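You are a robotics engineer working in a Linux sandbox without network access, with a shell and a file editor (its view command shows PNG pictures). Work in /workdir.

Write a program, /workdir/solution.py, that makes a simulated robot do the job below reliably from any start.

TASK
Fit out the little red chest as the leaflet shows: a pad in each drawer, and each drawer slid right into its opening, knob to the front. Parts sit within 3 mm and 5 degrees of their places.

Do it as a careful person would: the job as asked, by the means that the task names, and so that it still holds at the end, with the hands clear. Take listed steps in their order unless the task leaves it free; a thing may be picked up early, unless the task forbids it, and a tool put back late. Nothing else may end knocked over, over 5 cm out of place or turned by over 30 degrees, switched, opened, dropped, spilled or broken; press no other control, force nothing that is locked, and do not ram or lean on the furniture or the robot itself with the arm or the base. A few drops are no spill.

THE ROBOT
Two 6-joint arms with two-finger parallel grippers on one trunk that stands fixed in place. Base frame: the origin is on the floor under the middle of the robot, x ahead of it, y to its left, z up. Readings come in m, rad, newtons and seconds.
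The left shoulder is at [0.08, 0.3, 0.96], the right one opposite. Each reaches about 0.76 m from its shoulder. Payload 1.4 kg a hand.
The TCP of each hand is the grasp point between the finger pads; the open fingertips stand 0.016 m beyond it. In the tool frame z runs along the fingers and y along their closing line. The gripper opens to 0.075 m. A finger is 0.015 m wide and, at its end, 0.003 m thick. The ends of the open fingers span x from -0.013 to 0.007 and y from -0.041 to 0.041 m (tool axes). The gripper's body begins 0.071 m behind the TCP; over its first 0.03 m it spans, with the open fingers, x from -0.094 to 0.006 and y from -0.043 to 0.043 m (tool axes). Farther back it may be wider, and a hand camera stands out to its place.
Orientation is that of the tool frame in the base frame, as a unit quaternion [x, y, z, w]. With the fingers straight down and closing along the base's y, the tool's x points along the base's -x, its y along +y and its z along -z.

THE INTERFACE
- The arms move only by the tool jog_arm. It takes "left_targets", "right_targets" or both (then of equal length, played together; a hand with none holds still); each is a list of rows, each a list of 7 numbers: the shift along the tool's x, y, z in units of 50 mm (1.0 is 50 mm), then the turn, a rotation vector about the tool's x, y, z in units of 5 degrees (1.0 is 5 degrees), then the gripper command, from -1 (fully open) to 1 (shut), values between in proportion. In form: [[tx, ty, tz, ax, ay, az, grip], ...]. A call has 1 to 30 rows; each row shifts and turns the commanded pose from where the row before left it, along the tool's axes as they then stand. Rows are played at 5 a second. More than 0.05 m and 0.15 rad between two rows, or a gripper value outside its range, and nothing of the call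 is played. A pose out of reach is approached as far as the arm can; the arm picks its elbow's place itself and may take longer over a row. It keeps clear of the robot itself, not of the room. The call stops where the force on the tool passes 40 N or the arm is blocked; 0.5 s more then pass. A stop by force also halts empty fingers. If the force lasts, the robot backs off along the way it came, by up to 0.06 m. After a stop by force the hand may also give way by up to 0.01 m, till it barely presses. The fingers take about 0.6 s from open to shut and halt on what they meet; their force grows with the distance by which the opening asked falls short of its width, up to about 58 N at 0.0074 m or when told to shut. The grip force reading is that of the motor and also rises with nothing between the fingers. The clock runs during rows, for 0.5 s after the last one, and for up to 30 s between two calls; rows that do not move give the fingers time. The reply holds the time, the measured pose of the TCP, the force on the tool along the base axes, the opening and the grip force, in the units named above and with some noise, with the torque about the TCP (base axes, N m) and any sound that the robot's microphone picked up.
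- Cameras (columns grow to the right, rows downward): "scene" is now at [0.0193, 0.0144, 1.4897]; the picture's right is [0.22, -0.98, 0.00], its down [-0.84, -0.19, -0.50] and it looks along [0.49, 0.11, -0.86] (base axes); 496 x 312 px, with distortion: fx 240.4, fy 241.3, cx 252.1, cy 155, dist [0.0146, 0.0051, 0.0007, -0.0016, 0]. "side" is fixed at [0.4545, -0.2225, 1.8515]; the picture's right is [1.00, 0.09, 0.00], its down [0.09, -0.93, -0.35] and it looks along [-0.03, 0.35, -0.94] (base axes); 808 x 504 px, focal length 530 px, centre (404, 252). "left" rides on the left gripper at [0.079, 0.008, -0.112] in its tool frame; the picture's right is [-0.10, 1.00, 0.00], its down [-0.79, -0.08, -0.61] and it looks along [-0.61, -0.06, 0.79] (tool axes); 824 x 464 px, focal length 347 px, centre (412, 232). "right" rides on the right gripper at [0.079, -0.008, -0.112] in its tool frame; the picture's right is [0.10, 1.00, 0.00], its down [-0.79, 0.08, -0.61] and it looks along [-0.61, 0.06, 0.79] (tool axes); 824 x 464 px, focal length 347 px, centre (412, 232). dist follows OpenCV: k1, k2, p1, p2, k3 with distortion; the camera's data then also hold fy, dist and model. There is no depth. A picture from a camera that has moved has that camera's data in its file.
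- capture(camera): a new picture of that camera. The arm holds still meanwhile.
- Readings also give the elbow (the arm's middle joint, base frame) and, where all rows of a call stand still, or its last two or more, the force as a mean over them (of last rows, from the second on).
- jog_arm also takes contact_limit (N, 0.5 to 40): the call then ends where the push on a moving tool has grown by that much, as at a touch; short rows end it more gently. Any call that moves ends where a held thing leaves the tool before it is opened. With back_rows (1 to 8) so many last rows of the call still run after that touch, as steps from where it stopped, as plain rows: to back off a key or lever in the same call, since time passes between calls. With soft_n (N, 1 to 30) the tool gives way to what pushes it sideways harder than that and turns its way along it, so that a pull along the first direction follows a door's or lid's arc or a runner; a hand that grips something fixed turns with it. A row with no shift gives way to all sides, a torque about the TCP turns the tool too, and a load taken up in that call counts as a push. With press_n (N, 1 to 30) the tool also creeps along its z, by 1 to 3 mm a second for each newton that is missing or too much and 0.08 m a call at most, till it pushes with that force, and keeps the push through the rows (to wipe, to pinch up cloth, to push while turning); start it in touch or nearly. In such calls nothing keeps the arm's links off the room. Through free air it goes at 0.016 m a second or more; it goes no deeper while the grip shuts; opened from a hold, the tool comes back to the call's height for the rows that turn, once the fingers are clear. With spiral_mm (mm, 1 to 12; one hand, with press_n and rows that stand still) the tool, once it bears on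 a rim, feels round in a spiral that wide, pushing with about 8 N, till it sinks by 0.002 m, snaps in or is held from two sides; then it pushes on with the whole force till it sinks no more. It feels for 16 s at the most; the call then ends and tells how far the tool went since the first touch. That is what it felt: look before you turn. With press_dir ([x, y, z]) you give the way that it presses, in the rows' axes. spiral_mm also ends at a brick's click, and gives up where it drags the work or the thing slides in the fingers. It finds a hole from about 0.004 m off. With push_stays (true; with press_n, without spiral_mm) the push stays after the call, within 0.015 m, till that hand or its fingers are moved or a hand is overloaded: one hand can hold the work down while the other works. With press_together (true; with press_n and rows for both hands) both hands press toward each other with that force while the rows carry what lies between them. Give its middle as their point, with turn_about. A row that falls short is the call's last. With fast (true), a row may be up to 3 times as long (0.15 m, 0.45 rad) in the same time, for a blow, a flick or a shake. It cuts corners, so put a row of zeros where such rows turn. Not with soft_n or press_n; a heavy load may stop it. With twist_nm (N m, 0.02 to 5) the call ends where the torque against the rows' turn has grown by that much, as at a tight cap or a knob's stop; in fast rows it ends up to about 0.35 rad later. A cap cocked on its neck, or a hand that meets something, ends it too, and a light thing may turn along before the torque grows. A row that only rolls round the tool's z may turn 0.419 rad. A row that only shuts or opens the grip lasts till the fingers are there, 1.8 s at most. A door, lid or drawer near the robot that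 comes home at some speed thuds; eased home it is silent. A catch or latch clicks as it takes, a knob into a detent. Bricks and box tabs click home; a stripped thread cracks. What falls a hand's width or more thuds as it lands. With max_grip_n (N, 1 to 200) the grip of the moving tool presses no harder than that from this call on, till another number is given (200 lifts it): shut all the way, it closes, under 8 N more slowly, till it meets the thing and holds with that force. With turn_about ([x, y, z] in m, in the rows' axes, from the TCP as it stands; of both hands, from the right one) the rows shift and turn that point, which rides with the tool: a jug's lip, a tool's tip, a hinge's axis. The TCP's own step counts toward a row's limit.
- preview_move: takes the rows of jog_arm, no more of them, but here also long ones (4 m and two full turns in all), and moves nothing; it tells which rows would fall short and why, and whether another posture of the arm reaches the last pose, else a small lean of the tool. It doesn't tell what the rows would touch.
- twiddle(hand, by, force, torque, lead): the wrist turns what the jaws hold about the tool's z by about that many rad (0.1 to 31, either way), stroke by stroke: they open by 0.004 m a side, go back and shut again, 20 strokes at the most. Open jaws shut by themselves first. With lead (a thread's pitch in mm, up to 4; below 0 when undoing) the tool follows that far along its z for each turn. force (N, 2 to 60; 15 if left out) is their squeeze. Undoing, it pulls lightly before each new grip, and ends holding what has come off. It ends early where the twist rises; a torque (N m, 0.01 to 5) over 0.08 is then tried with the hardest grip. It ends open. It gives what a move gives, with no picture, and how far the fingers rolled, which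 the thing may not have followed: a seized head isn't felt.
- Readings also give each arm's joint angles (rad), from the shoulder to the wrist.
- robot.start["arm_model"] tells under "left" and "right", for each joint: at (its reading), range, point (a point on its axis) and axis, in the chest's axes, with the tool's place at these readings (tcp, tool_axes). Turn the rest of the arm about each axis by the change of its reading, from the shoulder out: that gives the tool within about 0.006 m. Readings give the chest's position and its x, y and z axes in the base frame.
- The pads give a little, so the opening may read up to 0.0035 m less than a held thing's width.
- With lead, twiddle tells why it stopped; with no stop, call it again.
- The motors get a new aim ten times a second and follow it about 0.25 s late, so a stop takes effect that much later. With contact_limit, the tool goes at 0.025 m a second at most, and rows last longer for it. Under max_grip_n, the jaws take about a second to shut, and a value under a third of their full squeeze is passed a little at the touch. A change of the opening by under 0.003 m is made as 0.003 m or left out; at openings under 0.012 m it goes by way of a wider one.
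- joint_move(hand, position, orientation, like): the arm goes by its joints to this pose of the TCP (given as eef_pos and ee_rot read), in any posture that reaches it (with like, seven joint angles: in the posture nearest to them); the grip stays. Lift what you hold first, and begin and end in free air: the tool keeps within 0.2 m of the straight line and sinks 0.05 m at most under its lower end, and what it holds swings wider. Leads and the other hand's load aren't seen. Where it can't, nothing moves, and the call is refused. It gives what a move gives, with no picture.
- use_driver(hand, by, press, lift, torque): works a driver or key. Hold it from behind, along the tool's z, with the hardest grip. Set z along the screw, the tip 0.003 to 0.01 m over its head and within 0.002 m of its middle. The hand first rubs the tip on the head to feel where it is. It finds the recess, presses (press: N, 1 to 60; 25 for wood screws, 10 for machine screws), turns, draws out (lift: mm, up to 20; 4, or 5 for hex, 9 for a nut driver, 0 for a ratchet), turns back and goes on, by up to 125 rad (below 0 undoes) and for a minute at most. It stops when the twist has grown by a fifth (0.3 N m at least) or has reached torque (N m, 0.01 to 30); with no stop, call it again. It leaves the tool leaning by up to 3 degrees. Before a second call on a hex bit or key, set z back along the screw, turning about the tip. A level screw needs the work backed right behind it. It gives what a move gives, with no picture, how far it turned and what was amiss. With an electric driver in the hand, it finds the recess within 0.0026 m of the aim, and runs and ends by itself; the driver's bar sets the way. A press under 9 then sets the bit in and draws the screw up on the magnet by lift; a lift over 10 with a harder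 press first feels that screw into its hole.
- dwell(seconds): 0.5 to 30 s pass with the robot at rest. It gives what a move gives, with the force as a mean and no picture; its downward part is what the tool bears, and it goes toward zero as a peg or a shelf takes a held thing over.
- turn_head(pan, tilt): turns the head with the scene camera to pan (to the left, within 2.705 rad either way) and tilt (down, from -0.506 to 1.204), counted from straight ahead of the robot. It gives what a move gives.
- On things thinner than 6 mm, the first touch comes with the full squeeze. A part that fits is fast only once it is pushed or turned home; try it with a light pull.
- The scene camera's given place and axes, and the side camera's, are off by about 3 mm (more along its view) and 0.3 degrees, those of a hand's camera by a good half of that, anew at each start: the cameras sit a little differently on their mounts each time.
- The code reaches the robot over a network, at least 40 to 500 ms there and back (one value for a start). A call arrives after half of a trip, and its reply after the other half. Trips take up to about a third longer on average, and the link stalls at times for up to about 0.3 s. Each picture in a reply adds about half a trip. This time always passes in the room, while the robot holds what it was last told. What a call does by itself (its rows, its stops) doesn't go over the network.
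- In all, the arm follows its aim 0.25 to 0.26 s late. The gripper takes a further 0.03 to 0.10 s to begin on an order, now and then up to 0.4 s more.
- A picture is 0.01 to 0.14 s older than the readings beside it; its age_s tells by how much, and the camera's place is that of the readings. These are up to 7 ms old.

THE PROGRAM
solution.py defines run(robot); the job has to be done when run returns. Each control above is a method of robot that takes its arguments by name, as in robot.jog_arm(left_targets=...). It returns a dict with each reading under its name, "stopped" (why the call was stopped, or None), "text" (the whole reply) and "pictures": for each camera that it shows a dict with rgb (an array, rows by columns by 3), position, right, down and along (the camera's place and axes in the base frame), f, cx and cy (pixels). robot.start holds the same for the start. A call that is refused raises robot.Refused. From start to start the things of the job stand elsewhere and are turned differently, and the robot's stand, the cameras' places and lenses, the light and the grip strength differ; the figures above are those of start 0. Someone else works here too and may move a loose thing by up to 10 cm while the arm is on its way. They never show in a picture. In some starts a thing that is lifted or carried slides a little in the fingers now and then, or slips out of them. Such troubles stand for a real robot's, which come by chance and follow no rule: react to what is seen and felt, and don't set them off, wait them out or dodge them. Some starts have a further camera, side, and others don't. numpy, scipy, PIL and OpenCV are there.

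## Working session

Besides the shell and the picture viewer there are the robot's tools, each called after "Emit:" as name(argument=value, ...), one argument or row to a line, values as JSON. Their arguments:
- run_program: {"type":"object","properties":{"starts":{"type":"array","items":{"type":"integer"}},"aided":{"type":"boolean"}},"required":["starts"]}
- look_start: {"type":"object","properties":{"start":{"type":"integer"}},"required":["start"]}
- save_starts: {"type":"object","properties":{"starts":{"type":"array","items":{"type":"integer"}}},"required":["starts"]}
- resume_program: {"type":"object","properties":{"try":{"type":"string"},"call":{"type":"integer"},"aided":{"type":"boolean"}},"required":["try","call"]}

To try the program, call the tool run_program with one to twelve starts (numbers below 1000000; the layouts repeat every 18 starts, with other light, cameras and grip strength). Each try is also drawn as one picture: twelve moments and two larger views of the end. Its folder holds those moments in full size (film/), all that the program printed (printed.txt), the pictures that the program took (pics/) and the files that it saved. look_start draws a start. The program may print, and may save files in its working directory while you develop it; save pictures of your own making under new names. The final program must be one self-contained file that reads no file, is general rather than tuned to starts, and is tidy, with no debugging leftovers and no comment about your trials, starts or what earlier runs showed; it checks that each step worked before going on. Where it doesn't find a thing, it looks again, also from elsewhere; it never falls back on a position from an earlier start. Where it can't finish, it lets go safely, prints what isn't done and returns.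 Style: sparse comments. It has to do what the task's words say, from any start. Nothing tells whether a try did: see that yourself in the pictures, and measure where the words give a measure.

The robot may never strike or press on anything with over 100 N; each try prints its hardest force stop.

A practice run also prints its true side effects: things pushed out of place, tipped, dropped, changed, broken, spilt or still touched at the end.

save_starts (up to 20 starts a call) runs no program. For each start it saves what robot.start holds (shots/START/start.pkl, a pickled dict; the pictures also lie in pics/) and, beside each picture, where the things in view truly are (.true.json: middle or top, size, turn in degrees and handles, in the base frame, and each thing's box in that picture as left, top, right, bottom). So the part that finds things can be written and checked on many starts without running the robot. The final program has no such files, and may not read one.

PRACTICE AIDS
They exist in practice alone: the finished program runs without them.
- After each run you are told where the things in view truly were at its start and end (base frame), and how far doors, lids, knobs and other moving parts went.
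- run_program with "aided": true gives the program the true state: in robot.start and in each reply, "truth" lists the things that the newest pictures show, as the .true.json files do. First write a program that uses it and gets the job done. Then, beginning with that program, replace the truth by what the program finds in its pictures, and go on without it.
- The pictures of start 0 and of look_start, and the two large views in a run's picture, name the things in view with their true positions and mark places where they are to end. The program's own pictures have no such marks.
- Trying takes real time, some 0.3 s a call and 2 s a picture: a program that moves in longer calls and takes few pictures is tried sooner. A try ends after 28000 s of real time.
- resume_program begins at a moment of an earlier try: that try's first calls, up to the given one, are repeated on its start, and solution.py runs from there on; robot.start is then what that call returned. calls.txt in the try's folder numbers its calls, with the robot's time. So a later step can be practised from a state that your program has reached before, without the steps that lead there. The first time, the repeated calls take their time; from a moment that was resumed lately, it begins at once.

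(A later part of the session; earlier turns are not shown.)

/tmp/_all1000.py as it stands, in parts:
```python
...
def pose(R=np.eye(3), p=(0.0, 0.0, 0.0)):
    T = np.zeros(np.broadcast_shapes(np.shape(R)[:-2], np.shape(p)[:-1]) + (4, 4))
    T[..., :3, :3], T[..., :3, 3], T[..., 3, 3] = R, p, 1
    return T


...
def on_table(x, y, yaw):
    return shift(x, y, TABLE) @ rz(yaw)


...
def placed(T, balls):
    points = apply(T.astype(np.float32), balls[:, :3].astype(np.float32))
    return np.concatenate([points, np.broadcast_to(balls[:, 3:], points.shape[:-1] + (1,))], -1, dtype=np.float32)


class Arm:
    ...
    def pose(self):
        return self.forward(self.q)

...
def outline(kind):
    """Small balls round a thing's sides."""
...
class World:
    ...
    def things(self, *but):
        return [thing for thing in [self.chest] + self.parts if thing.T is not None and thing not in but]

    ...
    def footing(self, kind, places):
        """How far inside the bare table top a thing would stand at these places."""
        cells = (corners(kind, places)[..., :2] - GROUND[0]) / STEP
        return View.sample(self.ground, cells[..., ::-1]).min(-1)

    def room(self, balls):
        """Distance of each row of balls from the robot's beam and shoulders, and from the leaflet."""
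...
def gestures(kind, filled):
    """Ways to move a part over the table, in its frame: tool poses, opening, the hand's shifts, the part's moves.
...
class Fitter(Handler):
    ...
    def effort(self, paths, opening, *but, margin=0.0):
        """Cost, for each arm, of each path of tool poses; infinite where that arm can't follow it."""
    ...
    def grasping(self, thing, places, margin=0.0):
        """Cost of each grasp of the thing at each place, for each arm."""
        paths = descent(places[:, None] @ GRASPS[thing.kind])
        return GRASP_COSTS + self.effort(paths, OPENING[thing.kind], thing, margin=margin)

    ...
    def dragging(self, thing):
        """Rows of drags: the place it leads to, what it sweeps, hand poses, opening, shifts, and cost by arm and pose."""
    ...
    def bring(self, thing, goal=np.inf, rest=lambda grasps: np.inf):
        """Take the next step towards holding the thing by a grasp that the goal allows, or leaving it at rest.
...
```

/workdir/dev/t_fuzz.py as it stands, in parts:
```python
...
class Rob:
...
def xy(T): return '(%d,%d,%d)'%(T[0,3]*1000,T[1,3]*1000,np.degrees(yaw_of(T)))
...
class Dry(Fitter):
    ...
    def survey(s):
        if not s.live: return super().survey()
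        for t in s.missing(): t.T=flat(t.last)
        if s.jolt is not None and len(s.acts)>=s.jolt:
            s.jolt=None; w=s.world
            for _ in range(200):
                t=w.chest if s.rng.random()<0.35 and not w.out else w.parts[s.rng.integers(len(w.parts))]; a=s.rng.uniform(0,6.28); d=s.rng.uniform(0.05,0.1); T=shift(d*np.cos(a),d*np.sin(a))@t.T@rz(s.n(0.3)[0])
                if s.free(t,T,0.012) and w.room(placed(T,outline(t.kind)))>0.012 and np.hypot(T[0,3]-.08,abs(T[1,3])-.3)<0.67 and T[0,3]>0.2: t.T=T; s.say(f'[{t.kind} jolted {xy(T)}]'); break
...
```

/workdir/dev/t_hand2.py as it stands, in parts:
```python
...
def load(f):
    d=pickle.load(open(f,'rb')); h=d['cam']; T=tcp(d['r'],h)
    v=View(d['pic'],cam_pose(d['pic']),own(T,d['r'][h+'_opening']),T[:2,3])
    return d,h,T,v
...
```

```bash
cd /workdir; cat src/d_arm.py; cat dev/lib.py dev/harness.py dev/brief.sh dev/t_fuzz.py dev/fuzz.sh dev/ed.py
```

```text
# ---------------------------------------------------------------- arms

UPPER, FORE, FORE_BEND, WRIST, HAND, HAND_OFFSET = 0.264, 0.2522, 0.2403, 0.074, 0.1662, 0.0446
LOW = np.array([-2.58, -1.536, 0.36, -1.536, 0.035, -2.059])
HIGH = np.array([2.58, 2.059, 3.054, 1.536, 3.107, 2.059])
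PARK = np.array([-1.15, -0.1, 1.85, 1.3, np.pi / 2, 0.0])
WIDEST, GRIP_N = 0.075, 10
FAST, STEADY, SLOW, CREEP = 0.03, 0.018, 0.008, 0.002


class Trouble(Exception):
    """A step went otherwise than planned; the table has to be looked at anew."""


class NoWay(Trouble):
    """Nothing was found, or no step; the next try is less choosy."""


def tool(yaw, lean, side=0.0):
    """Fingers down with the camera looking along yaw; lean points them that way, side to its left."""
    return rz(yaw) @ rx(side) @ ry(np.pi - lean)


def camera_pose(picture):
    u, _, v = np.linalg.svd(np.c_[picture["right"], picture["down"], picture["along"]])
    return pose(u @ v, picture["position"])


def finger_balls():
    balls = []
    for z in (15, 8, 1, -8, -18, -28, -39, -50):
        far = np.interp(z, (-67, -43, 1, 16), (-60, -54, -23, -9))
        thick = np.interp(z, (-50, -5, 16), (25, 9, 2))
        balls += [(2, 1, z, 1), (2, thick - 1, z, 1), (far + 1, 1, z, 1), (far / 2, 0.8 * thick - 1, z, 1)]
    return np.array(balls) / 1000


FINGER_BALLS = finger_balls()
HAND_BALLS = np.vstack([grid((-82, -57, -32, -7), (-31, 0, 31), (-78,), (13,)),
                        grid((-44.6,), (0,), (-120, -166), (38,)), grid((30, 55), (0,), (-124,), (14,)),
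                        [(80, 0, -114, 22), (90, 0, -128, 22)]]) / 1000


def hand_balls(opening):
    finger = FINGER_BALLS + (0, opening / 2, 0, 0)
    return np.vstack([finger, finger * (1, -1, 1, 1), HAND_BALLS])


def placed(T, balls):
    points = apply(T.astype(np.float32), balls[:, :3].astype(np.float32))
    return np.concatenate([points, np.broadcast_to(balls[:, 3:], points.shape[:-1] + (1,))], -1, dtype=np.float32)


class Arm:
    """An arm in the head camera's map. Its joint offsets are learnt from what its camera sees."""

    def __init__(self, robot, name):
        self.robot, self.name, self.side = robot, name, SIDE[name]
        self.base = np.array([0.06, 0.3 * self.side, 0.96])
        self.offset = np.zeros(9)
        self.doubt = np.diag(np.square([0.01, 0.018, 0.025, 0.045, 0.035, 0.055, 0.005, 0.005, 0.002]))
        self.read(robot.start)
        self.aim, self.heading, self.trim = self.q.copy(), np.zeros(6), np.zeros((2, 6))
        self.span, self.load, self.held, self.snags, self.lags = WIDEST, None, None, [], 0
        self.lens, self.grey = robot.start["pictures"][name], np.full(3, 140.0)
        self.mount = inv(self.pose) @ camera_pose(self.lens)

    def read(self, reply):
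        self.q = np.delete(reply[self.name + "_joint angles"], 2)
        self.opening = reply[self.name + "_opening"]

    def chain(self, q, offset):
        """Poses of the elbow, the wrist and the tool."""
        a, b, c, d, e, f = np.moveaxis(q + offset[:6], -1, 0)
        elbow = shift(*(self.base + offset[6:])) @ rz(-self.side * a) @ shift(0.02) @ ry(b) @ shift(z=UPPER) @ ry(c)
        wrist = elbow @ ry(-FORE_BEND) @ shift(z=FORE) @ ry(FORE_BEND + d)
        hand = wrist @ shift(z=WRIST) @ rx(self.side * (np.pi / 2 - e)) @ rz(-self.side * f)
        return elbow, wrist, hand @ shift(HAND_OFFSET, 0, HAND)

    def forward(self, q):
        return self.chain(q, self.offset)[2]

    @property
    def pose(self):
        return self.forward(self.q)

    def joints(self, T):
        """Joint readings for tool poses, and the slack left to the limits (below 0: out of reach)."""
        x, y, z = np.moveaxis((T @ (-HAND_OFFSET, 0, -HAND, 1))[..., :3] - self.base - self.offset[6:], -1, 0)
        yaw = np.arctan2(y, x)
        A = rz(-yaw) @ T
        pitch = np.arctan2(A[..., 0, 2], A[..., 2, 2]) % (2 * np.pi)
        side = -np.arcsin(np.clip(A[..., 1, 2], -1, 1))
        roll = np.arctan2(A[..., 1, 0], A[..., 1, 1])
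        r, z = np.hypot(x, y) - 0.02 - WRIST * np.sin(pitch), z - WRIST * np.cos(pitch)
        bend = np.arccos(np.clip((r * r + z * z - UPPER ** 2 - FORE ** 2) / (2 * UPPER * FORE), -1, 1))
        lift = np.arctan2(r, z) - np.arctan2(FORE * np.sin(bend), UPPER + FORE * np.cos(bend))
        q = np.stack([-self.side * yaw, lift, bend + FORE_BEND, pitch - lift - bend - FORE_BEND,
                      np.pi / 2 - self.side * side, -self.side * roll], -1) - self.offset[:6]
        return q, np.minimum((q - LOW) * (1, 1, 0.25, 1, 1, 1), HIGH - q).min(-1) - 0.02

    def nearest(self, T):
        return np.clip(self.joints(T)[0], LOW + (0.04, 0.04, 0.2, 0.04, 0.04, 0.04), HIGH - 0.04)

    def carried(self, T):
        """The load as items, with the tool at T."""
        return self.load.squeezed(self.opening).items(T @ self.held) if self.load else []

    def solids(self):
        """Convex solids that cover the arm, as another camera sees it."""
        elbow, wrist, _ = (T[:3, 3] for T in self.chain(self.q, self.offset))
        cube, balls = grid(*[(-1, 1)] * 3), placed(self.pose, hand_balls(self.opening))
        links = [np.vstack([a + 0.06 * cube, b + 0.06 * cube]) for a, b in ((self.base, elbow), (elbow, wrist))]
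        links.append((balls[:, None, :3] + (balls[:, None, 3:] + 0.008) * cube).reshape(-1, 3))
        return links + [corners(*item, 0.008) for item in self.carried(self.pose)]

    def balls(self, q, opening):
        """Balls (x, y, z, radius) that fill the hand and the forearm."""
        elbow, wrist, hand = self.chain(q, self.offset)
        forearm = grid([0], [0], (0.13, 0.19, FORE), [0.036])
        return np.concatenate([placed(hand, hand_balls(opening)), placed(elbow @ ry(-FORE_BEND), forearm)], -2)

    def friction(self, q, heading):
        """How far the command has to lead each joint to move it that way."""
        reach = UPPER * np.sin(q[1]) + FORE * np.sin(q[1] + q[2] - FORE_BEND)
        band = np.array([0.0035, 0.002 + 0.024 * max(reach, 0.2), 0.0065, 0.004, 0.0045, 0.004])
        return heading * band + np.where(heading > 0, *self.trim)

    def play(self, aims, moving=True):
        """Send the arm after these joint aims, one a row."""
        way, angle = gap(self.forward(self.aim), self.forward(aims[0]))
        aims = np.vstack([np.linspace(self.aim, aims[0], int(max(way / 0.04, angle / 0.13)) + 2)[1:], aims[1:]])
        poses = self.chain(np.vstack([self.aim, aims]), np.zeros(9))[2]
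        rows = to_vector(inv(poses[:-1]) @ poses[1:]) / np.repeat((0.05, np.radians(5)), 3)
        rows = np.c_[rows, np.full(len(rows), 1 - 2 * self.span / WIDEST)]
        for first in range(0, len(rows), 30):
            reply = self.robot.jog_arm(**{self.name + "_targets": rows[first:first + 30].tolist()},
                                       max_grip_n=GRIP_N)
            self.read(reply)
            self.aim = aims[first:first + 30][-1]
            if moving:
                self.lags = (self.lags + 1) * (gap(self.forward(self.aim), self.pose)[0] > 0.035)
            halted = reply["stopped"] or " short" in reply["text"]
            if halted or moving and self.lags > 1:
                self.aim = self.q.copy()
            if moving and (halted or self.lags):
                self.snags.append(self.pose)
                raise Trouble(f"the {self.name} arm was stopped: {reply['stopped'] or 'it fell short'}")

    def follow(self, corners, pace, free=True):
        """Move the joints through these corners, the tool going pace metres a row."""
        aims, aim, last = [], self.aim, self.q
        asked = np.zeros(6, bool)
        for corner in corners:
            samples = self.forward(np.linspace(last, corner, 9))
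            way, angle = gap(samples[:-1], samples[1:])
            count = int(max(8 * way.max() / pace, 8 * angle.max() / min(0.1, 8 * pace),
                            abs(corner - last).max() / min(0.08, 8 * pace))) + 1
            moving = abs(corner - last) > 0.0008
            self.heading = np.where(moving, np.sign(corner - last), self.heading)
            asked |= moving
            for q in np.linspace(last, corner, count + 1)[1:]:
                aim = np.where(asked, q + self.friction(q, self.heading), aim)
                aims.append(aim)
            last = corner
        self.play(np.array(aims + aims[-1:] * (pace > SLOW)))
        if free:
            J = to_vector(inv(self.pose) @ self.forward(self.q + 1e-4 * np.eye(6))) * np.repeat((1e4, 1e3), 3)
            miss = self.aim - self.q - self.friction(last, self.heading)
            miss = np.linalg.solve(J @ J.T + 0.1 ** 2 * np.eye(6), J @ J.T @ miss).clip(-0.008, 0.008) * asked
            self.trim = np.clip(self.trim + 0.55 * miss * [self.heading > 0, self.heading < 0], -0.02, 0.02)

    def line(self, poses, pace, free=True):
        """Move the tool straight from pose to pose."""
        path, last = [], self.pose
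        for T in poses:
            way, angle = gap(last, T)
            step = to_vector(inv(last) @ T)
            count = int(max(way / max(2 * pace, 0.01), angle / 0.1)) + 1
            path += [last @ from_vector(step * (i + 1) / count) for i in range(count)]
            last = T
        q, slack = self.joints(np.array(path))
        if slack.min() < -0.015:
            raise Trouble(f"out of the {self.name} arm's reach")
        self.follow(q, pace, free)

    def settle(self, T, within=0.001):
        for _ in range(4):
            way, angle = gap(self.pose, T)
            if way < within and angle < 8 * within:
                break
            self.line([T], SLOW)
            if gap(self.pose, T)[0] > 0.013:
                raise Trouble(f"the {self.name} hand has met something")

    def grip(self, span):
        self.span = span
        for _ in range(6):
            before = self.opening
            self.play(np.tile(self.aim, (2, 1)), moving=False)
            if abs(self.opening - span) < 0.001 or abs(self.opening - before) < 0.0005:
                break

    def empty(self):
        """Shut the fingers to feel whether the load has slipped out."""
        self.grip(0.0)
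        if self.opening < SHUT:
            self.load.last, self.load = flat(self.pose @ self.held), None
        return self.load is None

    def park(self):
        """End a move to the parking place by its joints, which also sets the command anew."""
        T = self.chain(PARK, np.zeros(9))[2]
        turn = Rotation.from_matrix(T[:3, :3]).as_quat().tolist()
        self.read(self.robot.joint_move(hand=self.name, position=T[:3, 3].tolist(), orientation=turn,
                                        like=np.insert(PARK, 2, 0.0).tolist()))
        self.aim = PARK.copy()

    def view(self, picture, T, opening):
        fingers = [(FINGER + (0, opening / 2, 0)) * (1, s, 1) for s in (1, -1)]
        return View(picture, T @ self.mount, [apply(T, solid) for solid in [BODY] + fingers], T[:2, 3], self.grey)

    def look(self):
        for _ in range(3):
            picture = self.robot.capture(camera=self.name)["pictures"][self.name]
            if gap(camera_pose(picture), self.chain(self.q, np.zeros(9))[2] @ self.mount)[0] < 0.0015:
                break
            self.read(self.robot.dwell(seconds=0.5))
        view = self.view(picture, self.pose, self.opening)
        self.grey = view.grey
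        return view

    @functools.lru_cache(maxsize=None)
    def window(self, opening):
        """A view in the tool's frame, and how far each pixel is clear of the fingers and the border."""
        view = self.view(self.lens, pose(), opening)
        inner = cv2.distanceTransform(np.pad(view.open, 1).astype(np.uint8), cv2.DIST_L2, 3)[1:-1, 1:-1]
        return view, np.minimum(inner / 45, 1)

    def learn(self, seen, mapped, scatter):
        """Correct the joint offsets by a thing that stands on the table; returns its pose after that."""
        def place(offset):
            T = self.chain(self.q, offset)[2] @ relative
            return np.r_[T[:3, 3] - mapped[:3, 3], rotvec(T @ inv(mapped))]

        relative = inv(self.pose) @ seen
        miss = place(self.offset)
        H = np.stack([place(self.offset + 1e-4 * step) - miss for step in np.eye(9)], 1) / 1e-4
        noise = np.hypot((0.003, 0.003, 0.001, 0.006, 0.006, 0.03), 1.5 * scatter)
        self.doubt += np.diag([0.002 ** 2] * 6 + [0.0005 ** 2] * 3)
        for shifted in ([0, 1, 5], [2, 3, 4]):
            if miss @ np.linalg.solve(H @ self.doubt @ H.T + np.diag(noise ** 2), miss) > 5.5 ** 2:
                noise[shifted] = 1.0
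        gain = self.doubt @ H.T @ np.linalg.inv(H @ self.doubt @ H.T + np.diag(noise ** 2))
        self.offset, self.doubt = self.offset - gain @ miss, self.doubt - gain @ H @ self.doubt
        return self.pose @ relative
import glob,pickle,os,sys,time
_src=''.join(open(f).read() for f in sorted(glob.glob('/workdir/src/[a-z]_*.py')))
_fn=f'/tmp/_all{os.getuid()}.py'
try:
    if not os.path.exists(_fn) or open(_fn).read()!=_src: open(_fn,'w').write(_src)
except OSError: pass
exec(compile(_src,_fn,'exec'))
np.set_printoptions(precision=2,suppress=True,linewidth=180)
cam_pose=camera_pose
def tcp(r,h): return pose(Rotation.from_quat(r[h+'_ee_rot']).as_matrix(),r[h+'_eef_pos'])
def own(T,opening):
    return [apply(T,BODY)]+[apply(T,(FINGER+(0,opening/2,0))*(1,s,1)) for s in (1,-1)]
def truth_pose(t):
    T=on_table(*t['centre'][:2],np.radians(t['yaw']))
    return T@shift(y=0.0075) if t['name']=='card drawer' else T@shift(y=-0.0965) if t['name']=='leaflet' else T
def vec(T):
    v=to_vector(T); return ' '.join('%.1f'%x for x in v[:3]*1000)+' / '+' '.join('%.1f'%x for x in np.degrees(v[3:]))
def draw(view,items,k=1,gamma=0.7):
    im=(np.clip(view.rgb*0.5,0,1)**gamma*255).astype(np.uint8)[...,::-1].copy()
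    im=cv2.resize(im,None,fx=k,fy=k,interpolation=cv2.INTER_CUBIC)
    for kind,T in items:
        P=apply(T,SHAPES[kind].edge); P=P[cast(view.origin,P-view.origin,items)[0]>0.998]; U=view.project(P); U=U[view.sample(view.open,U)>.5]
        for u in U: cv2.circle(im,tuple(np.round((u+.5)*k-.5).astype(int).clip(-9999,9999).tolist()),1 if k>2 else 0,(0,255,0),-1)
    return im
def note(*a): pass
def load_fit(path):
    """view and record of a fit saved by the harness"""
    d=pickle.load(open(path,'rb')); folder=os.path.dirname(path); n=int(os.path.basename(path)[1:5])
    import json
    f=min(glob.glob(f'{folder}/pics/*_{d["arm"]}.json'),key=lambda j:(abs(np.array(json.load(open(j))['position'])-d['pic']['position']).sum().round(4),abs(int(os.path.basename(j).split('_')[0])-n*1.1)))[:-4]+'png'
    pic=dict(d['pic'],rgb=cv2.imread(f)[...,::-1]); T=d['T']@inv(d['mount'])
    view=View(pic,d['T'],own(T,d['opening']),T[:2,3]); d['tool']=T
    return view,d
# dev wrapper: logs every action against the truth, saves overlays of the hand fits
from lib import *
import lib
LOG=open('log.txt','w') if os.getcwd()!='/workdir/dev' else sys.stdout
def log(*a): print(*a,file=LOG,flush=True)
def xy(T): return 'None' if T is None else '(%.0f,%.0f,%.0f)'%(T[0,3]*1000,T[1,3]*1000,np.degrees(yaw_of(T)))
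S={}
def name(k): return k if isinstance(k,str) else 'sq'+k[0]
def injected(robot):
    import json
    c=[t['centre'] for t in robot.start.get('truth') or [] if 'chest' in t['name']]; plan=json.load(open('/workdir/dev/inject.json'))
    log('cwd',os.getcwd(),c)
    return sum(n for x,y,n in plan if c and np.hypot(c[0][0]-x,c[0][1]-y)<0.004)
class Spy:
    def __init__(s,robot): s.r=robot; s.start=robot.start; s.Refused=robot.Refused; s.n=0; s.last=robot.start; s.truth=None; s.k=0; s.p=0; S['spy']=s; s.rng=np.random.default_rng(); s.drops=injected(robot)
    def __getattr__(s,name):
        def call(**k):
            s.n+=1
            arm=S['f'].busy if 'f' in S and hasattr(S['f'],'busy') else None
            if name=='jog_arm' and s.drops and arm and arm.load and S.get('travel') and len(k.get(arm.name+'_targets',[]))>3 and s.rng.random()<0.17:
                s.drops-=1; key=arm.name+'_targets'; rows=k[key][:int(s.rng.integers(1,len(k[key])))]
                s.r.jog_arm(**{key:rows},max_grip_n=10); s.r.jog_arm(**{key:[[0]*6+[-0.75]]*2}); r=s.r.jog_arm(**{key:[[0]*6+[1]]*2},max_grip_n=10)
                r=dict(r,stopped='injected drop')
            else: r=getattr(s.r,name)(**k)
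            if name=='capture': s.truth=r.get('truth'); s.pic=r['pictures'][k['camera']]; s.p=s.n
            else:
                s.last=r
                if 'sound' in r.get('text','') or 'hear' in r.get('text',''): log('  SOUND',s.n,[l for l in r['text'].split('\n') if 'sound' in l or 'hear' in l])
            if ' short' in r.get('text',''): log('  SHORT',s.n,[l[:200] for l in r['text'].split('\n') if ' short' in l])
            if r.get('stopped'): log('  STOP',s.n,name,r['stopped'][:150])
            return r
        return call
    def near(s,T,r=0.06):
        out=[]
        for t in s.truth or []:
            if t['name']!='leaflet' and np.hypot(*(np.array(t['centre'][:2])-T[:2,3]))<r:
                G=truth_pose(t); out.append('%s(%.0f,%.0f,%.0f z%.0f%s)'%(t['name'].split()[0 if 'pad' in t['name'] else 1],G[0,3]*1000,G[1,3]*1000,t['yaw'],t['centre'][2]*1000-740,' t%.0f'%t['tilt'] if t['tilt']>0.9 else ''))
        return ' '.join(out)
_fit=lib.fit
def fit(view,thing,start,others,spread):
    r=_fit(view,thing,start,others,spread); spy=S['spy']
    if view.size[0]>400:
        if spread!=ROUGH or len(others)<3: log('      fit',spy.p,thing.kind,'%.2f'%r[1],'moved',vec(inv(start)@r[0]))
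        S.setdefault('fits',[]).append((thing.kind,r[1],r[0])); spy.k+=1
        if spread not in (ROUGH,GRIPPED) or r[1]>S.get('best',(0,0))[1] or S['best'][0]!=spy.p:
            if spread==ROUGH: S['best']=(spy.p,r[1])
            cv2.imwrite(f'v{spy.p:04d}_{name(thing.kind)}.jpg',draw(view,thing.items(r[0])+others),[1,88])
            pickle.dump(dict(pic={k:v for k,v in spy.pic.items() if k!='rgb'},T=view.T,kind=thing.kind,inside=thing.inside,start=start,others=others,spread=spread,result=r,truth=spy.truth,opening=S['f'].busy.opening,mount=S['f'].busy.mount,arm=S['f'].busy.name),open(f'f{spy.p:04d}_{name(thing.kind)}.pkl','wb'))
    return r
lib.fit=fit
VERBOSE=[0]
_play=Arm.play
def play(self,aims,moving=True):
    q0=self.q.copy()
    try: _play(self,aims,moving)
    finally:
        e=self.forward(aims[-1])[:3,3]-self.pose[:3,3]
        if VERBOSE[0] or np.linalg.norm(e)>0.018: log('      play',self.robot.n,len(aims),'lag',np.round(e*1000),'at',np.round(self.pose[:3,3]*1000),'q3 %.2f'%self.q[2])
Arm.play=play
def wrap_action(name,describe):
    inner=getattr(Fitter,name)
    def outer(self,*a):
        log(f'{self.robot.n:4d} {name}',describe(self,*a))
        S['target']=a[1] if name=='fill' else self.world.chest if name=='slide' else None
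        try: return inner(self,*a)
        except Trouble as e: log('   !!',name,e); raise
    setattr(Fitter,name,outer)
def which(G,g): return int(np.argmin([abs(x-g).sum() for x in G]))
wrap_action('pick',lambda s,arm,t,g:f'{arm.name} {t.kind} {xy(t.T)} g{which(GRASPS[t.kind],g)}')
wrap_action('put',lambda s,arm,p:f'{arm.name} {xy(p)}')
wrap_action('drag',lambda s,arm,t,h,o,sh,p:f'{arm.name} {t.kind} {xy(t.T)}>{xy(p)} {"pinch" if o>SHUT else ""} lean %.1f'%np.arccos(-h[2,2]))
wrap_action('push',lambda s,arm,st,h,c:f'{arm.name} {xy(s.world.chest.T)} stroke {st} x{c} hand {h}{"H" if HOOKED[h] else ""} > {xy(s.world.chest.T@pushed(PUSH_TWISTS[st],float(c)))}')
wrap_action('fill',lambda s,arm,d,f:f'{arm.name} {d.kind} {xy(d.T)}')
wrap_action('slide',lambda s,arm,c,sl:f'{arm.name} cell {c} side {which(SLIDINGS[c],sl)} {xy(s.world.chest.T)}')
wrap_action('poke',lambda s,arm,c,st:f'{arm.name} cell {c} style {st}')
wrap_action('tamp',lambda s,arm,d,h:f'{arm.name} {d.kind}')
wrap_action('topple',lambda s,arm,d,h:f'{arm.name} {d.kind} {vec(d.T)}')
wrap_action('find_front',lambda s:'')
wrap_action('seek',lambda s,t:f'{t.kind} last {xy(t.last)}')
wrap_action('level',lambda s,t:f'{t.kind} {vec(t.T)}')
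wrap_action('let_go',lambda s,arm:'')
wrap_action('set_down',lambda s,arm:'')
_measure=Fitter.measure
def measure(self,arm,view,thing):
    T0=thing.T; S['fits']=[]
    try: _measure(self,arm,view,thing)
    finally: log('    measure',self.robot.p,thing.kind,np.round([f[1] for f in S['fits']],2),xy(T0),'>',xy(thing.T),'|',self.robot.near(thing.T if thing.T is not None else T0))
Fitter.measure=measure
_regard=Fitter.regard
def regard(self,arm,view):
    _regard(self,arm,view); t=S.get('target'); tr=self.robot.truth
    if t is not None and t.T is not None and tr:
        L=arm.pose@arm.held; names={'chest':'drawer chest case','black':'brooch pad','cream':'ring pad'}
        def true(kind,T):
            c=[x for x in tr if x['name']==names.get(kind,'card drawer')]
            return min(c,key=lambda x:np.linalg.norm(np.array(x['centre'])-T[:3,3])) if c else None
        a,b=true(t.kind,t.T),true(arm.load.kind,L)
        if a and b:
            c=(0,0,0.011) if arm.load.kind in PADS else (0,-0.0075,0.015)
            e=apply(inv(t.T)@L,c)[0]-apply(inv(facing(truth_pose(a),t.T)),b['centre'])[0]
            log('      in-hand error',np.round(e*1000,1),'tilt est %.0f true %.0f'%(np.degrees(np.arccos((inv(t.T)@L)[2,2])),b['tilt']))
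Fitter.regard=regard
_gauge=Fitter.gauge
def gauge(self,*a):
    _gauge(self,*a); log('    out',np.round(np.array(self.world.out)*1000,1))
Fitter.gauge=gauge
_survey=Fitter.survey
def survey(self):
    w=self.world; before={t:t.T for t in [w.chest]+w.parts}
    try: _survey(self)
    finally:
        for t,T in before.items():
            if T is not t.T: log('    survey',self.robot.p,t.kind,xy(T),'>',xy(t.T),'|',self.robot.near(t.T if t.T is not None else t.last,0.02 if t.T is not None else 0.15) if t.T is not None or t.last is not None else '')
Fitter.survey=survey
_travel=Fitter.travel
def travel(self,*a):
    S['travel']=True
    try: _travel(self,*a)
    finally: S['travel']=False
Fitter.travel=travel
_init=Fitter.__init__
def init(self,robot): S['f']=self; _init(self,robot)
Fitter.__init__=init
lib.note=log
def report(truth):
    """errors of the end state against the leaflet"""
    c=[t for t in truth if 'chest' in t['name']][0]; C=truth_pose(c); out=[]
    for t in truth:
        if 'pad' in t['name'] or t['name']=='card drawer':
            p=apply(inv(C),t['centre'])[0]*1000; out.append('%s(%.0f,%.0f,%.0f)'%(t['name'][0],*p))
    return ' '.join(out)
def resumed(spy):
    """a resumed try lacks the start's pictures, and what the map knew"""
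    import json
    start=dict(spy.r.dwell(seconds=0.5)); start['pictures']={c:spy.r.capture(camera=c)['pictures'][c] for c in SIDE}; spy.start=start
    def init2(self,robot):
        init(self,robot); w=self.world; plan=json.load(open('/workdir/dev/resume.json'))
        for i in plan['filled']:
            w.drawers[i].inside=[(PADS[i],SEATED)]; w.parts.remove([p for p in w.parts if p.kind==PADS[i]][0])
        for i in range(plan.get('in',0)): w.set_in(i,0.0)
        for k,p in plan.get('last',{}).items(): [t for t in w.parts if t.kind==k][0].last=on_table(*p)
    Fitter.__init__=init2
def run(robot):
    spy=Spy(robot); t=time.time()
    if robot.start.get('clock',0)>1: resumed(spy)
    try: lib.run(spy)
    finally: log('end calls',spy.n,'clock',spy.last.get('clock'),'real %.0f'%(time.time()-t))
# brief.sh folder : the log without the routine lines
grep -vE "^      fit|^    survey 6 |^    measure|in-hand|^    miss|^    lodging|^    out" /workdir/runs/$1/log.txt | cut -c1-${2:-140}
# planner and paths against an ideal arm, with noise, slips, drops and a moved thing
from lib import *
import lib,traceback,io
K=pickle.load(open('/workdir/dev/kinds.pkl','rb'))
class Rob:
    Refused=KeyboardInterrupt
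    def __init__(s,n):
        s.start=pickle.load(open(f'../shots/{n}/start.pkl','rb')); s.pic=pickle.load(open(glob.glob(f'../runs/00[67]_start{n}/shot01.pkl')[0],'rb'))['pic']
    def turn_head(s,**k): pass
    def capture(s,camera): return {'pictures':{'scene':s.pic}}
def xy(T): return '(%d,%d,%d)'%(T[0,3]*1000,T[1,3]*1000,np.degrees(yaw_of(T)))
G={}
def follow(a,corners,pace,free=True): a.q=a.aim=np.array(corners[-1])
def grip(a,span): a.span=span; a.opening=span if span>0 else 0.0 if G.get('dropped') else 0.055 if G['kind'] in DRAWERS else 0.04
Arm.follow=follow; Arm.grip=grip; Arm.look=lambda a:None; Arm.park=lambda a:None
lib.knob_lead=lambda *a:1.0
SIG=np.array([0.01,0.018,0.025,0.045,0.035,0.055,0.005,0.005,0.002])
class Dry(Fitter):
    live=False
    def say(s,t): s.acts.append(t)
    def n(s,*k): return s.rng.normal(size=len(k))*k
    def free(s,t,T,m=0.002): return s.world.clearance(placed(T,outline(t.kind)),t)>m-0.003 and s.world.footing(t.kind,T[None])[0]>0
    def jitter(s,t,*k):
        for _ in range(5):
            x,y,a=s.n(*k); T=flat(t.T)@shift(x,y)@rz(a)
            if s.free(t,T): t.T=T; return
    def survey(s):
        if not s.live: return super().survey()
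        for t in s.missing(): t.T=flat(t.last)
        if s.jolt is not None and len(s.acts)>=s.jolt:
            s.jolt=None; w=s.world
            for _ in range(200):
                t=w.chest if s.rng.random()<0.35 and not w.out else w.parts[s.rng.integers(len(w.parts))]; a=s.rng.uniform(0,6.28); d=s.rng.uniform(0.05,0.1); T=shift(d*np.cos(a),d*np.sin(a))@t.T@rz(s.n(0.3)[0])
                if s.free(t,T,0.012) and w.room(placed(T,outline(t.kind)))>0.012 and np.hypot(T[0,3]-.08,abs(T[1,3])-.3)<0.67 and T[0,3]>0.2: t.T=T; s.say(f'[{t.kind} jolted {xy(T)}]'); break
    def seek(s,t):
        if not s.live: return super().seek(t)
        t.T=flat(t.last)
    def review(s,v):
        if not s.live: super().review(v)
    def find(s,*a):
        if not s.live: super().find(*a)
    def measure(s,arm,view,t): s.jitter(t,0.001,0.001,0.012); arm.offset=0.85*arm.offset+0.15*s.true[arm.name]+s.n(*SIG)*0.06
    def regard(s,arm,view):
        if s.rng.random()<0.03*s.slippy:
            y,z,a=s.n(0.004,0.006,0.1); arm.held=arm.held@shift(0,y,-abs(z))@rx(a); s.say('[slip]')
    def sight(s,arm): return inv(s.world.chest.T)@arm.pose@arm.held
    def check_pad(s,*a): pass
    def gauge(s,arm,near): s.inspect(arm,s.world.chest,near)
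    def find_front(s): s.front_known=True
    def travel(s,arm,goal):
        q0=arm.q; super().travel(arm,goal)
        if arm.load and s.rng.random()<0.04*s.slippy:
            t=arm.load
            for _ in range(30):
                q=q0+(goal-q0)*s.rng.random(); T=flat(arm.forward(q)@arm.held)@shift(*s.n(0.012,0.012))@rz(s.n(0.25)[0])
                if s.free(t,T): t.last,arm.load=T,None; arm.opening=0.0; s.say(f'[dropped {xy(T)}]'); raise Trouble('dropped')
    def pick(s,arm,t,g): G['kind']=t.kind; s.say(f'{arm.name[0]}:pick {t.kind}{xy(t.T)}'); super().pick(arm,t,g)
    def put(s,arm,place): t=arm.load; s.say(f'put{xy(place)}'); super().put(arm,place); s.jitter(t,0.003,0.003,0.03)
    def drag(s,arm,t,hand,o,sh,place):
        G['kind']=t.kind; T0=t.T; s.say(f'{arm.name[0]}:{"TUG" if o>SHUT else "DRAG"} {t.kind}{xy(T0)}>{xy(place)}'); super().drag(arm,t,hand,o,sh,place)
        T=pose(p=(T0-place)[:3,3]*s.rng.uniform(-0.03,0.2))@place
        if s.free(t,T): t.T=T
        s.jitter(t,0.004,0.004,0.15)
    def push(s,arm,stroke,hand,count):
        c=s.world.chest; T0=c.T; s.say(f'{arm.name[0]}:PUSH{stroke}{"H" if HOOKED[hand] else ""}x{count}'); super().push(arm,stroke,hand,count)
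        c.T=T0@pushed(PUSH_TWISTS[stroke]*(1+s.n(.15,.15,.15)),float(count)); s.say(xy(c.T))
    def fill(s,arm,d,f): s.say('fill'); super().fill(arm,d,f)
    def slide(s,arm,cell,sl):
        s.say('slide')
        if s.rng.random()<0.06: s.reach(arm,s.world.chest.T@sl[0]@inv(arm.held)); raise Trouble('missed')
        super().slide(arm,cell,sl)
    def poke(s,arm,cell,style): s.say(arm.name[0]+':poke'); super().poke(arm,cell,style); s.world.set_in(cell,0.0)
    def let_go(s,arm): s.say('LETGO'); super().let_go(arm)
def dry(n,seed):
    Arm.window.cache_clear(); f=Dry(Rob(n)); f.acts=[]; f.rng=np.random.default_rng(seed*100+n); w=f.world
    for a in f.arms: a.q=a.aim=PARK.copy()
    f.survey(); f.live=True
    for t in w.things():
        k,T=min([x for x in K[n] if x[0]==t.kind],key=lambda x:gap(x[1],t.T)[0]); t.T=facing(t.T,T)
    f.true={a.name:f.n(*SIG)*0.8 for a in f.arms}
    f.jolt=int(f.rng.choice([0,0,0,2,8])) if seed%2 else None; f.slippy=seed%3==2
    lib.print=lambda *a:f.say('!<'+str(a[-1])+'>')
    t0=time.time()
    try: f.work()
    except Exception: f.say(traceback.format_exc())
    print(n,'s%d'%seed,'FAIL' if list(f.left_undone()) else 'OK','%.0fs'%(time.time()-t0),len(f.acts),'!%d'%sum(a[0]=='!' for a in f.acts),' '.join(f.acts),flush=True)
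    return f
if __name__=='__main__':
    for seed in map(int,sys.argv[1].split(',')):
        for n in map(int,sys.argv[2:]): dry(n,seed)
# fuzz.sh seeds : all layouts on two cores
export OMP_NUM_THREADS=1
cd /workdir/dev
python t_fuzz.py $1 0 1 2 3 4 5 6 7 > /tmp/f0.txt 2>&1 &
python t_fuzz.py $1 8 9 10 11 12 13 14 15 16 17 > /tmp/f1.txt 2>&1; wait
cat /tmp/f0.txt /tmp/f1.txt > /tmp/fuzz.txt; echo "ok $(grep -c ' OK ' /tmp/fuzz.txt) fail $(grep -c ' FAIL ' /tmp/fuzz.txt)"
grep -o '!<[^>]*>' /tmp/fuzz.txt | sed -E 's/teal|yellow|pink|purple|black|cream|left|right/X/g' | sort | uniq -c | sort -rn
awk '$3=="FAIL"{print $1,$2,$5,$6}' /tmp/fuzz.txt | tr '\n' ';'
def sub(p,*pairs):
    p='/workdir/'+p; s=open(p).read()
    for a,b in pairs:
        assert a in s,(p,a)
        s=s.replace(a,b)
    open(p,'w').write(s)
def between(p,start,end,new):
    p='/workdir/'+p; s=open(p).read(); a=s.index(start); b=s.index(end,a) if end else len(s)
    open(p,'w').write(s[:a]+new+s[b:])
```

```bash
cd /workdir; bash dev/brief.sh 027_start210 200 2>/dev/null | head -40 || true; cd dev; bash brief.sh 027_start210 200 | head -40; ls ../runs/027_start210 | head -30
```

```text
cwd /workdir/runs/027_start210 [[0.4, 0.041, 0.785]]
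    survey 8 chest None > (404,44,128) | chest(400,41,-53 z45)
    survey 8 teal None > (210,-135,-135) | drawer(213,-141,-138 z15)
    survey 8 yellow None > (528,94,-166) | drawer(526,91,-168 z15)
    survey 8 pink None > (525,-124,-140) | drawer(521,-129,-141 z15)
    survey 8 purple None > (653,214,-162) | drawer(652,212,-163 z15)
    survey 8 black None > (634,-39,147) | brooch(629,-43,147 z11)
    survey 8 black None > (334,-221,111) | brooch(328,-222,-70 z11)
    survey 8 cream None > (385,-117,31) | ring(379,-118,-149 z11)
    survey 8 cream None > (746,47,61) | ring(742,42,-119 z11)
   8 find_front 
    contrast 1.0206022 24 20
    survey 16 teal (210,-135,-135) > (210,-135,-135) | drawer(213,-141,-138 z15)
    survey 18 teal (210,-135,-135) > (210,-135,-135) | drawer(213,-141,-138 z15)
    survey 20 teal (210,-135,-135) > (210,-134,-135) | drawer(213,-141,-138 z15)
    survey 22 teal (210,-134,-135) > (210,-135,-135) | drawer(213,-141,-138 z15)
    survey 24 teal (210,-135,-135) > (210,-134,-135) | drawer(213,-141,-138 z15)
    survey 26 teal (210,-134,-135) > (210,-134,-135) | drawer(213,-141,-138 z15)
    survey 28 teal (210,-134,-135) > (210,-134,-135) | drawer(213,-141,-138 z15)
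    survey 30 teal (210,-134,-135) > (210,-134,-135) | drawer(213,-141,-138 z15)
    survey 32 teal (210,-134,-135) > (210,-135,-135) | drawer(213,-141,-138 z15)
    survey 34 teal (210,-135,-135) > (209,-134,-135) | drawer(213,-141,-138 z15)
    survey 36 teal (209,-134,-135) > (210,-134,-135) | drawer(213,-141,-138 z15)
    survey 38 teal (210,-134,-135) > (210,-134,-135) | drawer(213,-141,-138 z15)
    survey 40 teal (210,-134,-135) > (210,-134,-135) | drawer(213,-141,-138 z15)
    survey 42 teal (210,-134,-135) > (210,-134,-135) | drawer(213,-141,-138 z15)
    survey 44 teal (210,-134,-135) > (214,-138,-135) | drawer(213,-141,-138 z15)
  44 pick right teal (214,-138,-135) g7
  SHORT 52 ["right hand out of reach, approached as far as the arm can: row 6 (row 6: the arm would meet the robot's body; short by 0.005 m and 0.0 rad)"]
   !! pick the right arm was stopped: it fell short
    survey 58 teal (216,-142,-137) > (210,-134,-135) | drawer(213,-141,-138 z15)
    survey 60 teal (210,-134,-135) > (209,-134,-135) | drawer(213,-141,-138 z15)
    survey 62 teal (209,-134,-135) > (210,-135,-135) | drawer(213,-141,-138 z15)
    survey 64 teal (210,-135,-135) > (210,-134,-135) | drawer(213,-141,-138 z15)
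    survey 66 teal (210,-134,-135) > (210,-134,-135) | drawer(213,-141,-138 z15)
    survey 68 teal (210,-134,-135) > (210,-134,-135) | drawer(213,-141,-138 z15)
end calls 68 clock 146.8 real 221
cwd /workdir/runs/027_start210 [[0.4, 0.041, 0.785]]
    survey 8 chest None > (404,44,128) | chest(400,41,-53 z45)
    survey 8 teal None > (210,-135,-135) | drawer(213,-141,-138 z15)
    survey 8 yellow None > (528,94,-166) | drawer(526,91,-168 z15)
    survey 8 pink None > (525,-124,-140) | drawer(521,-129,-141 z15)
    survey 8 purple None > (653,214,-162) | drawer(652,212,-163 z15)
    survey 8 black None > (634,-39,147) | brooch(629,-43,147 z11)
    survey 8 black None > (334,-221,111) | brooch(328,-222,-70 z11)
    survey 8 cream None > (385,-117,31) | ring(379,-118,-149 z11)
    survey 8 cream None > (746,47,61) | ring(742,42,-119 z11)
   8 find_front 
    contrast 1.0206022 24 20
    survey 16 teal (210,-135,-135) > (210,-135,-135) | drawer(213,-141,-138 z15)
    survey 18 teal (210,-135,-135) > (210,-135,-135) | drawer(213,-141,-138 z15)
    survey 20 teal (210,-135,-135) > (210,-134,-135) | drawer(213,-141,-138 z15)
    survey 22 teal (210,-134,-135) > (210,-135,-135) | drawer(213,-141,-138 z15)
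    survey 24 teal (210,-135,-135) > (210,-134,-135) | drawer(213,-141,-138 z15)
    survey 26 teal (210,-134,-135) > (210,-134,-135) | drawer(213,-141,-138 z15)
    survey 28 teal (210,-134,-135) > (210,-134,-135) | drawer(213,-141,-138 z15)
    survey 30 teal (210,-134,-135) > (210,-134,-135) | drawer(213,-141,-138 z15)
    survey 32 teal (210,-134,-135) > (210,-135,-135) | drawer(213,-141,-138 z15)
    survey 34 teal (210,-135,-135) > (209,-134,-135) | drawer(213,-141,-138 z15)
    survey 36 teal (209,-134,-135) > (210,-134,-135) | drawer(213,-141,-138 z15)
    survey 38 teal (210,-134,-135) > (210,-134,-135) | drawer(213,-141,-138 z15)
    survey 40 teal (210,-134,-135) > (210,-134,-135) | drawer(213,-141,-138 z15)
    survey 42 teal (210,-134,-135) > (210,-134,-135) | drawer(213,-141,-138 z15)
    survey 44 teal (210,-134,-135) > (214,-138,-135) | drawer(213,-141,-138 z15)
  44 pick right teal (214,-138,-135) g7
  SHORT 52 ["right hand out of reach, approached as far as the arm can: row 6 (row 6: the arm would meet the robot's body; short by 0.005 m and 0.0 rad)"]
   !! pick the right arm was stopped: it fell short
    survey 58 teal (216,-142,-137) > (210,-134,-135) | drawer(213,-141,-138 z15)
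    survey 60 teal (210,-134,-135) > (209,-134,-135) | drawer(213,-141,-138 z15)
    survey 62 teal (209,-134,-135) > (210,-135,-135) | drawer(213,-141,-138 z15)
    survey 64 teal (210,-135,-135) > (210,-134,-135) | drawer(213,-141,-138 z15)
    survey 66 teal (210,-134,-135) > (210,-134,-135) | drawer(213,-141,-138 z15)
    survey 68 teal (210,-134,-135) > (210,-134,-135) | drawer(213,-141,-138 z15)
end calls 68 clock 146.8 real 221
calls.txt
f0011_chest.pkl
f0049_teal.pkl
film
film.png
log.txt
pics
printed.txt
solution.py
v0011_chest.jpg
v0049_teal.jpg
```

```bash
cd /workdir/dev; cat > t_210.py <<'EOF'
from t_fuzz import *
n=12
f=Dry(Rob(n)); f.acts=[]; f.rng=np.random.default_rng(0); w=f.world
for a in f.arms: a.q=a.aim=PARK.copy()
f.survey(); f.live=True
d=w.drawers[0]; d.T=on_table(0.210,-0.135,np.radians(-135))
f.fixed=[w.chest]
for stuck in (0,4):
    f.stuck=stuck
    print('grasp',f.grasping(d,d.T[None]).min())
    rows=f.dragging(d)
    print(len(rows))
    for r in rows: print(xy(r[0]),r[-1].min())
    print('room',w.room(placed(d.T,outline('teal'))))
    hands,opening,shifts,moves=gestures('teal',False)[0]
    steps=np.concatenate([shifts[:, :1] + 0.045 * UP, shifts], 1)
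    first=f.effort(d.T @ pose(p=steps[0, :2]) @ hands[:, None], opening, d)
    print(len(hands),(first<np.inf).sum(1))
EOF
python t_210.py
```

```text
grasp inf
42
(210,-165,-135) 0.21997400754684587
(210,-185,-135) 0.3399740075468458
(210,-210,-135) 0.48997400754684595
(210,-235,-135) 0.639974007546846
(210,-265,-135) 0.8199740075468459
(210,-295,-135) 0.9999740075468461
(210,-335,-135) 1.2487719497451824
(221,-162,-135) 0.21997400754684582
(229,-181,-135) 0.3399740075468459
(238,-204,-135) 2.989974007546846
(248,-227,-135) 3.139974007546846
(259,-255,-135) 3.319974007546846
(271,-282,-135) 3.4999740075468457
(286,-319,-135) 3.739974007546846
(231,-156,-135) 0.21997400754684596
(245,-170,-135) 0.4816616811865043
(263,-188,-135) 5.489974007546845
(280,-205,-135) 5.639974007546845
(301,-226,-135) 5.819974007546846
(323,-248,-135) 5.999974007546846
(351,-276,-135) 6.239974007546846
(237,-146,-135) 0.21997400754684582
(256,-154,-135) 0.3827507709860242
(279,-163,-135) 3.018315402519054
(302,-173,-135) 5.639974007546845
(330,-184,-135) 5.819974007546846
(357,-196,-135) 3.811882841229383
(394,-211,-135) 6.465696220947601
(240,-135,-135) 0.21997400754684587
(260,-135,-135) 0.339974007546846
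(285,-135,-135) 0.4899740075468458
(310,-135,-135) 1.110607499420587
(339,-135,-135) 8.319974007546845
(370,-135,-135) 8.499974007546847
(410,-135,-135) 6.49306337284515
(210,-105,-135) 0.21997400754684587
(210,-85,-135) 0.3399740075468459
(210,-60,-135) 0.48997400754684584
(210,-35,-135) 0.639974007546846
(210,-5,-135) 0.8199740075468459
(210,24,-135) 1.2559206100908233
(198,-107,-135) 0.23782036950873184
room 0.022000005
834 [ 9 33]
grasp 0.3978587431872187
43
(210,-165,-135) 0.21997400754684587
(210,-185,-135) 0.3399740075468458
(210,-210,-135) 0.48997400754684595
(210,-235,-135) 0.639974007546846
(210,-265,-135) 0.8199740075468459
(210,-295,-135) 0.9999740075468461
(210,-335,-135) 1.2487719497451824
(221,-162,-135) 0.21997400754684582
(229,-181,-135) 0.3399740075468459
(238,-204,-135) 2.989974007546846
(248,-227,-135) 3.139974007546846
(259,-255,-135) 3.319974007546846
(271,-282,-135) 3.4999740075468457
(286,-319,-135) 3.739974007546846
(231,-156,-135) 0.21997400754684596
(245,-170,-135) 0.4816616811865043
(263,-188,-135) 5.489974007546845
(280,-205,-135) 5.639974007546845
(301,-226,-135) 5.819974007546846
(323,-248,-135) 5.999974007546846
(351,-276,-135) 6.239974007546846
(237,-146,-135) 0.21997400754684582
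(256,-154,-135) 0.3827507709860242
(279,-163,-135) 3.018315402519054
(302,-173,-135) 5.639974007546845
(330,-184,-135) 5.819974007546846
(357,-196,-135) 3.811882841229383
(394,-211,-135) 6.477289751708452
(240,-135,-135) 0.21997400754684587
(260,-135,-135) 0.339974007546846
(285,-135,-135) 0.4899740075468458
(310,-135,-135) 1.110607499420587
(339,-135,-135) 8.319974007546845
(370,-135,-135) 8.499974007546847
(410,-135,-135) 6.32944678799471
(210,-105,-135) 0.21997400754684587
(210,-85,-135) 0.3399740075468459
(210,-60,-135) 0.48997400754684584
(210,-35,-135) 0.639974007546846
(210,-5,-135) 0.8199740075468459
(210,24,-135) 1.2559206100908233
(198,-107,-135) 0.23782036950873184
(190,-88,-135) 0.8912146617992083
room 0.022000005
834 [12 42]
```

View /workdir/runs/027_start210/v0049_teal.jpg

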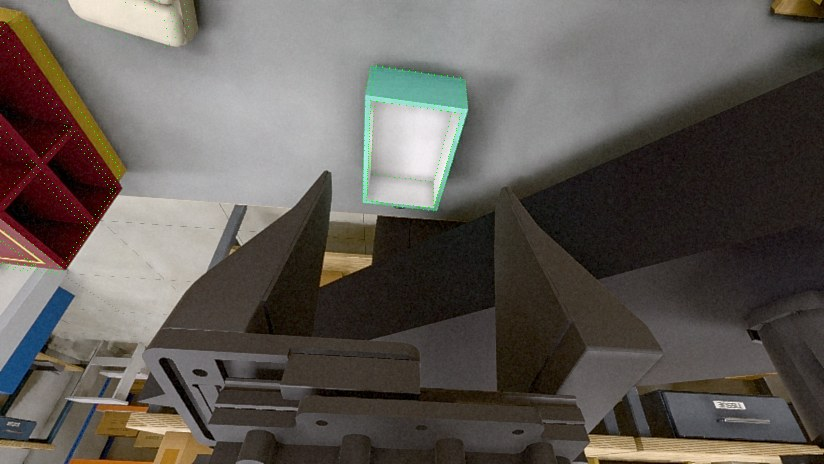

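```bash
cd /workdir/dev; cat > t_210.py <<'EOF'
from t_fuzz import *
import json
n=12
class R2(Rob):
    def __init__(s,n):
        super().__init__(n)
        j=sorted(glob.glob('../runs/027_start210/pics/*_scene.json'))[1]; d=json.load(open(j)); print(j,d.keys())
        s.pic=dict(d,rgb=cv2.imread(j[:-4]+'png')[...,::-1])
f=Dry(R2(n)); f.acts=[]; f.rng=np.random.default_rng(0); w=f.world
for a in f.arms: a.q=a.aim=PARK.copy()
f.survey(); f.live=True; f.true={a.name:np.zeros(9) for a in f.arms}; f.slippy=0; f.jolt=None
for t in w.things(): print(t.kind,xy(t.T),w.footing(t.kind,t.T[None]))
d=w.drawers[0]
f.fixed=[w.chest]; f.reserved=[np.zeros((0,4))]
try: f.bring(d, rest=lambda grasps: 3 * np.sort(grasps, 2)[..., :4].mean(2).min(0))
except Trouble: traceback.print_exc()
print(f.acts)
cv2.imwrite('a.png',cv2.resize((w.ground*2000).clip(0,255).astype(np.uint8)[::-1,::-1],None,fx=5,fy=5,interpolation=0))
EOF
ls ../runs/027_start210/pics | head; head -c 700 ../runs/027_start210/pics/$(ls ../runs/027_start210/pics | grep scene.json | sed -n 2p); python t_210.py
```

```text
000_left.json
000_left.png
000_right.json
000_right.png
000_scene.json
000_scene.png
000_side.json
000_side.png
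010_scene.json
010_scene.png
{"position": [0.0204, -0.0001, 1.4893], "right": [-0.0012, -1.0, 0.0], "down": [-0.8677, 0.001, -0.4971], "along": [0.4971, -0.0006, -0.8677], "f": 224.4, "cx": 252.1, "cy": 155.0, "fy": 225.2, "dist": [0.0146, 0.0051, 0.0007, -0.0016, 0], "model": "radial", "age_s": 0.089}../runs/027_start210/pics/010_scene.json dict_keys(['position', 'right', 'down', 'along', 'f', 'cx', 'cy', 'fy', 'dist', 'model', 'age_s'])
chest (404,43,128) [0.03]
teal (215,-139,44) [0.]
yellow (528,93,14) [0.1]
pink (525,-124,39) [0.07]
purple (653,214,17) [0.04]
black (633,-39,146) [0.1]
black (333,-221,110) [0.04]
cream (385,-116,31) [0.08]
cream (746,46,60) [0.08]
['r:pick teal(215,-139,44)', 'put(454,-261,-43)']
```

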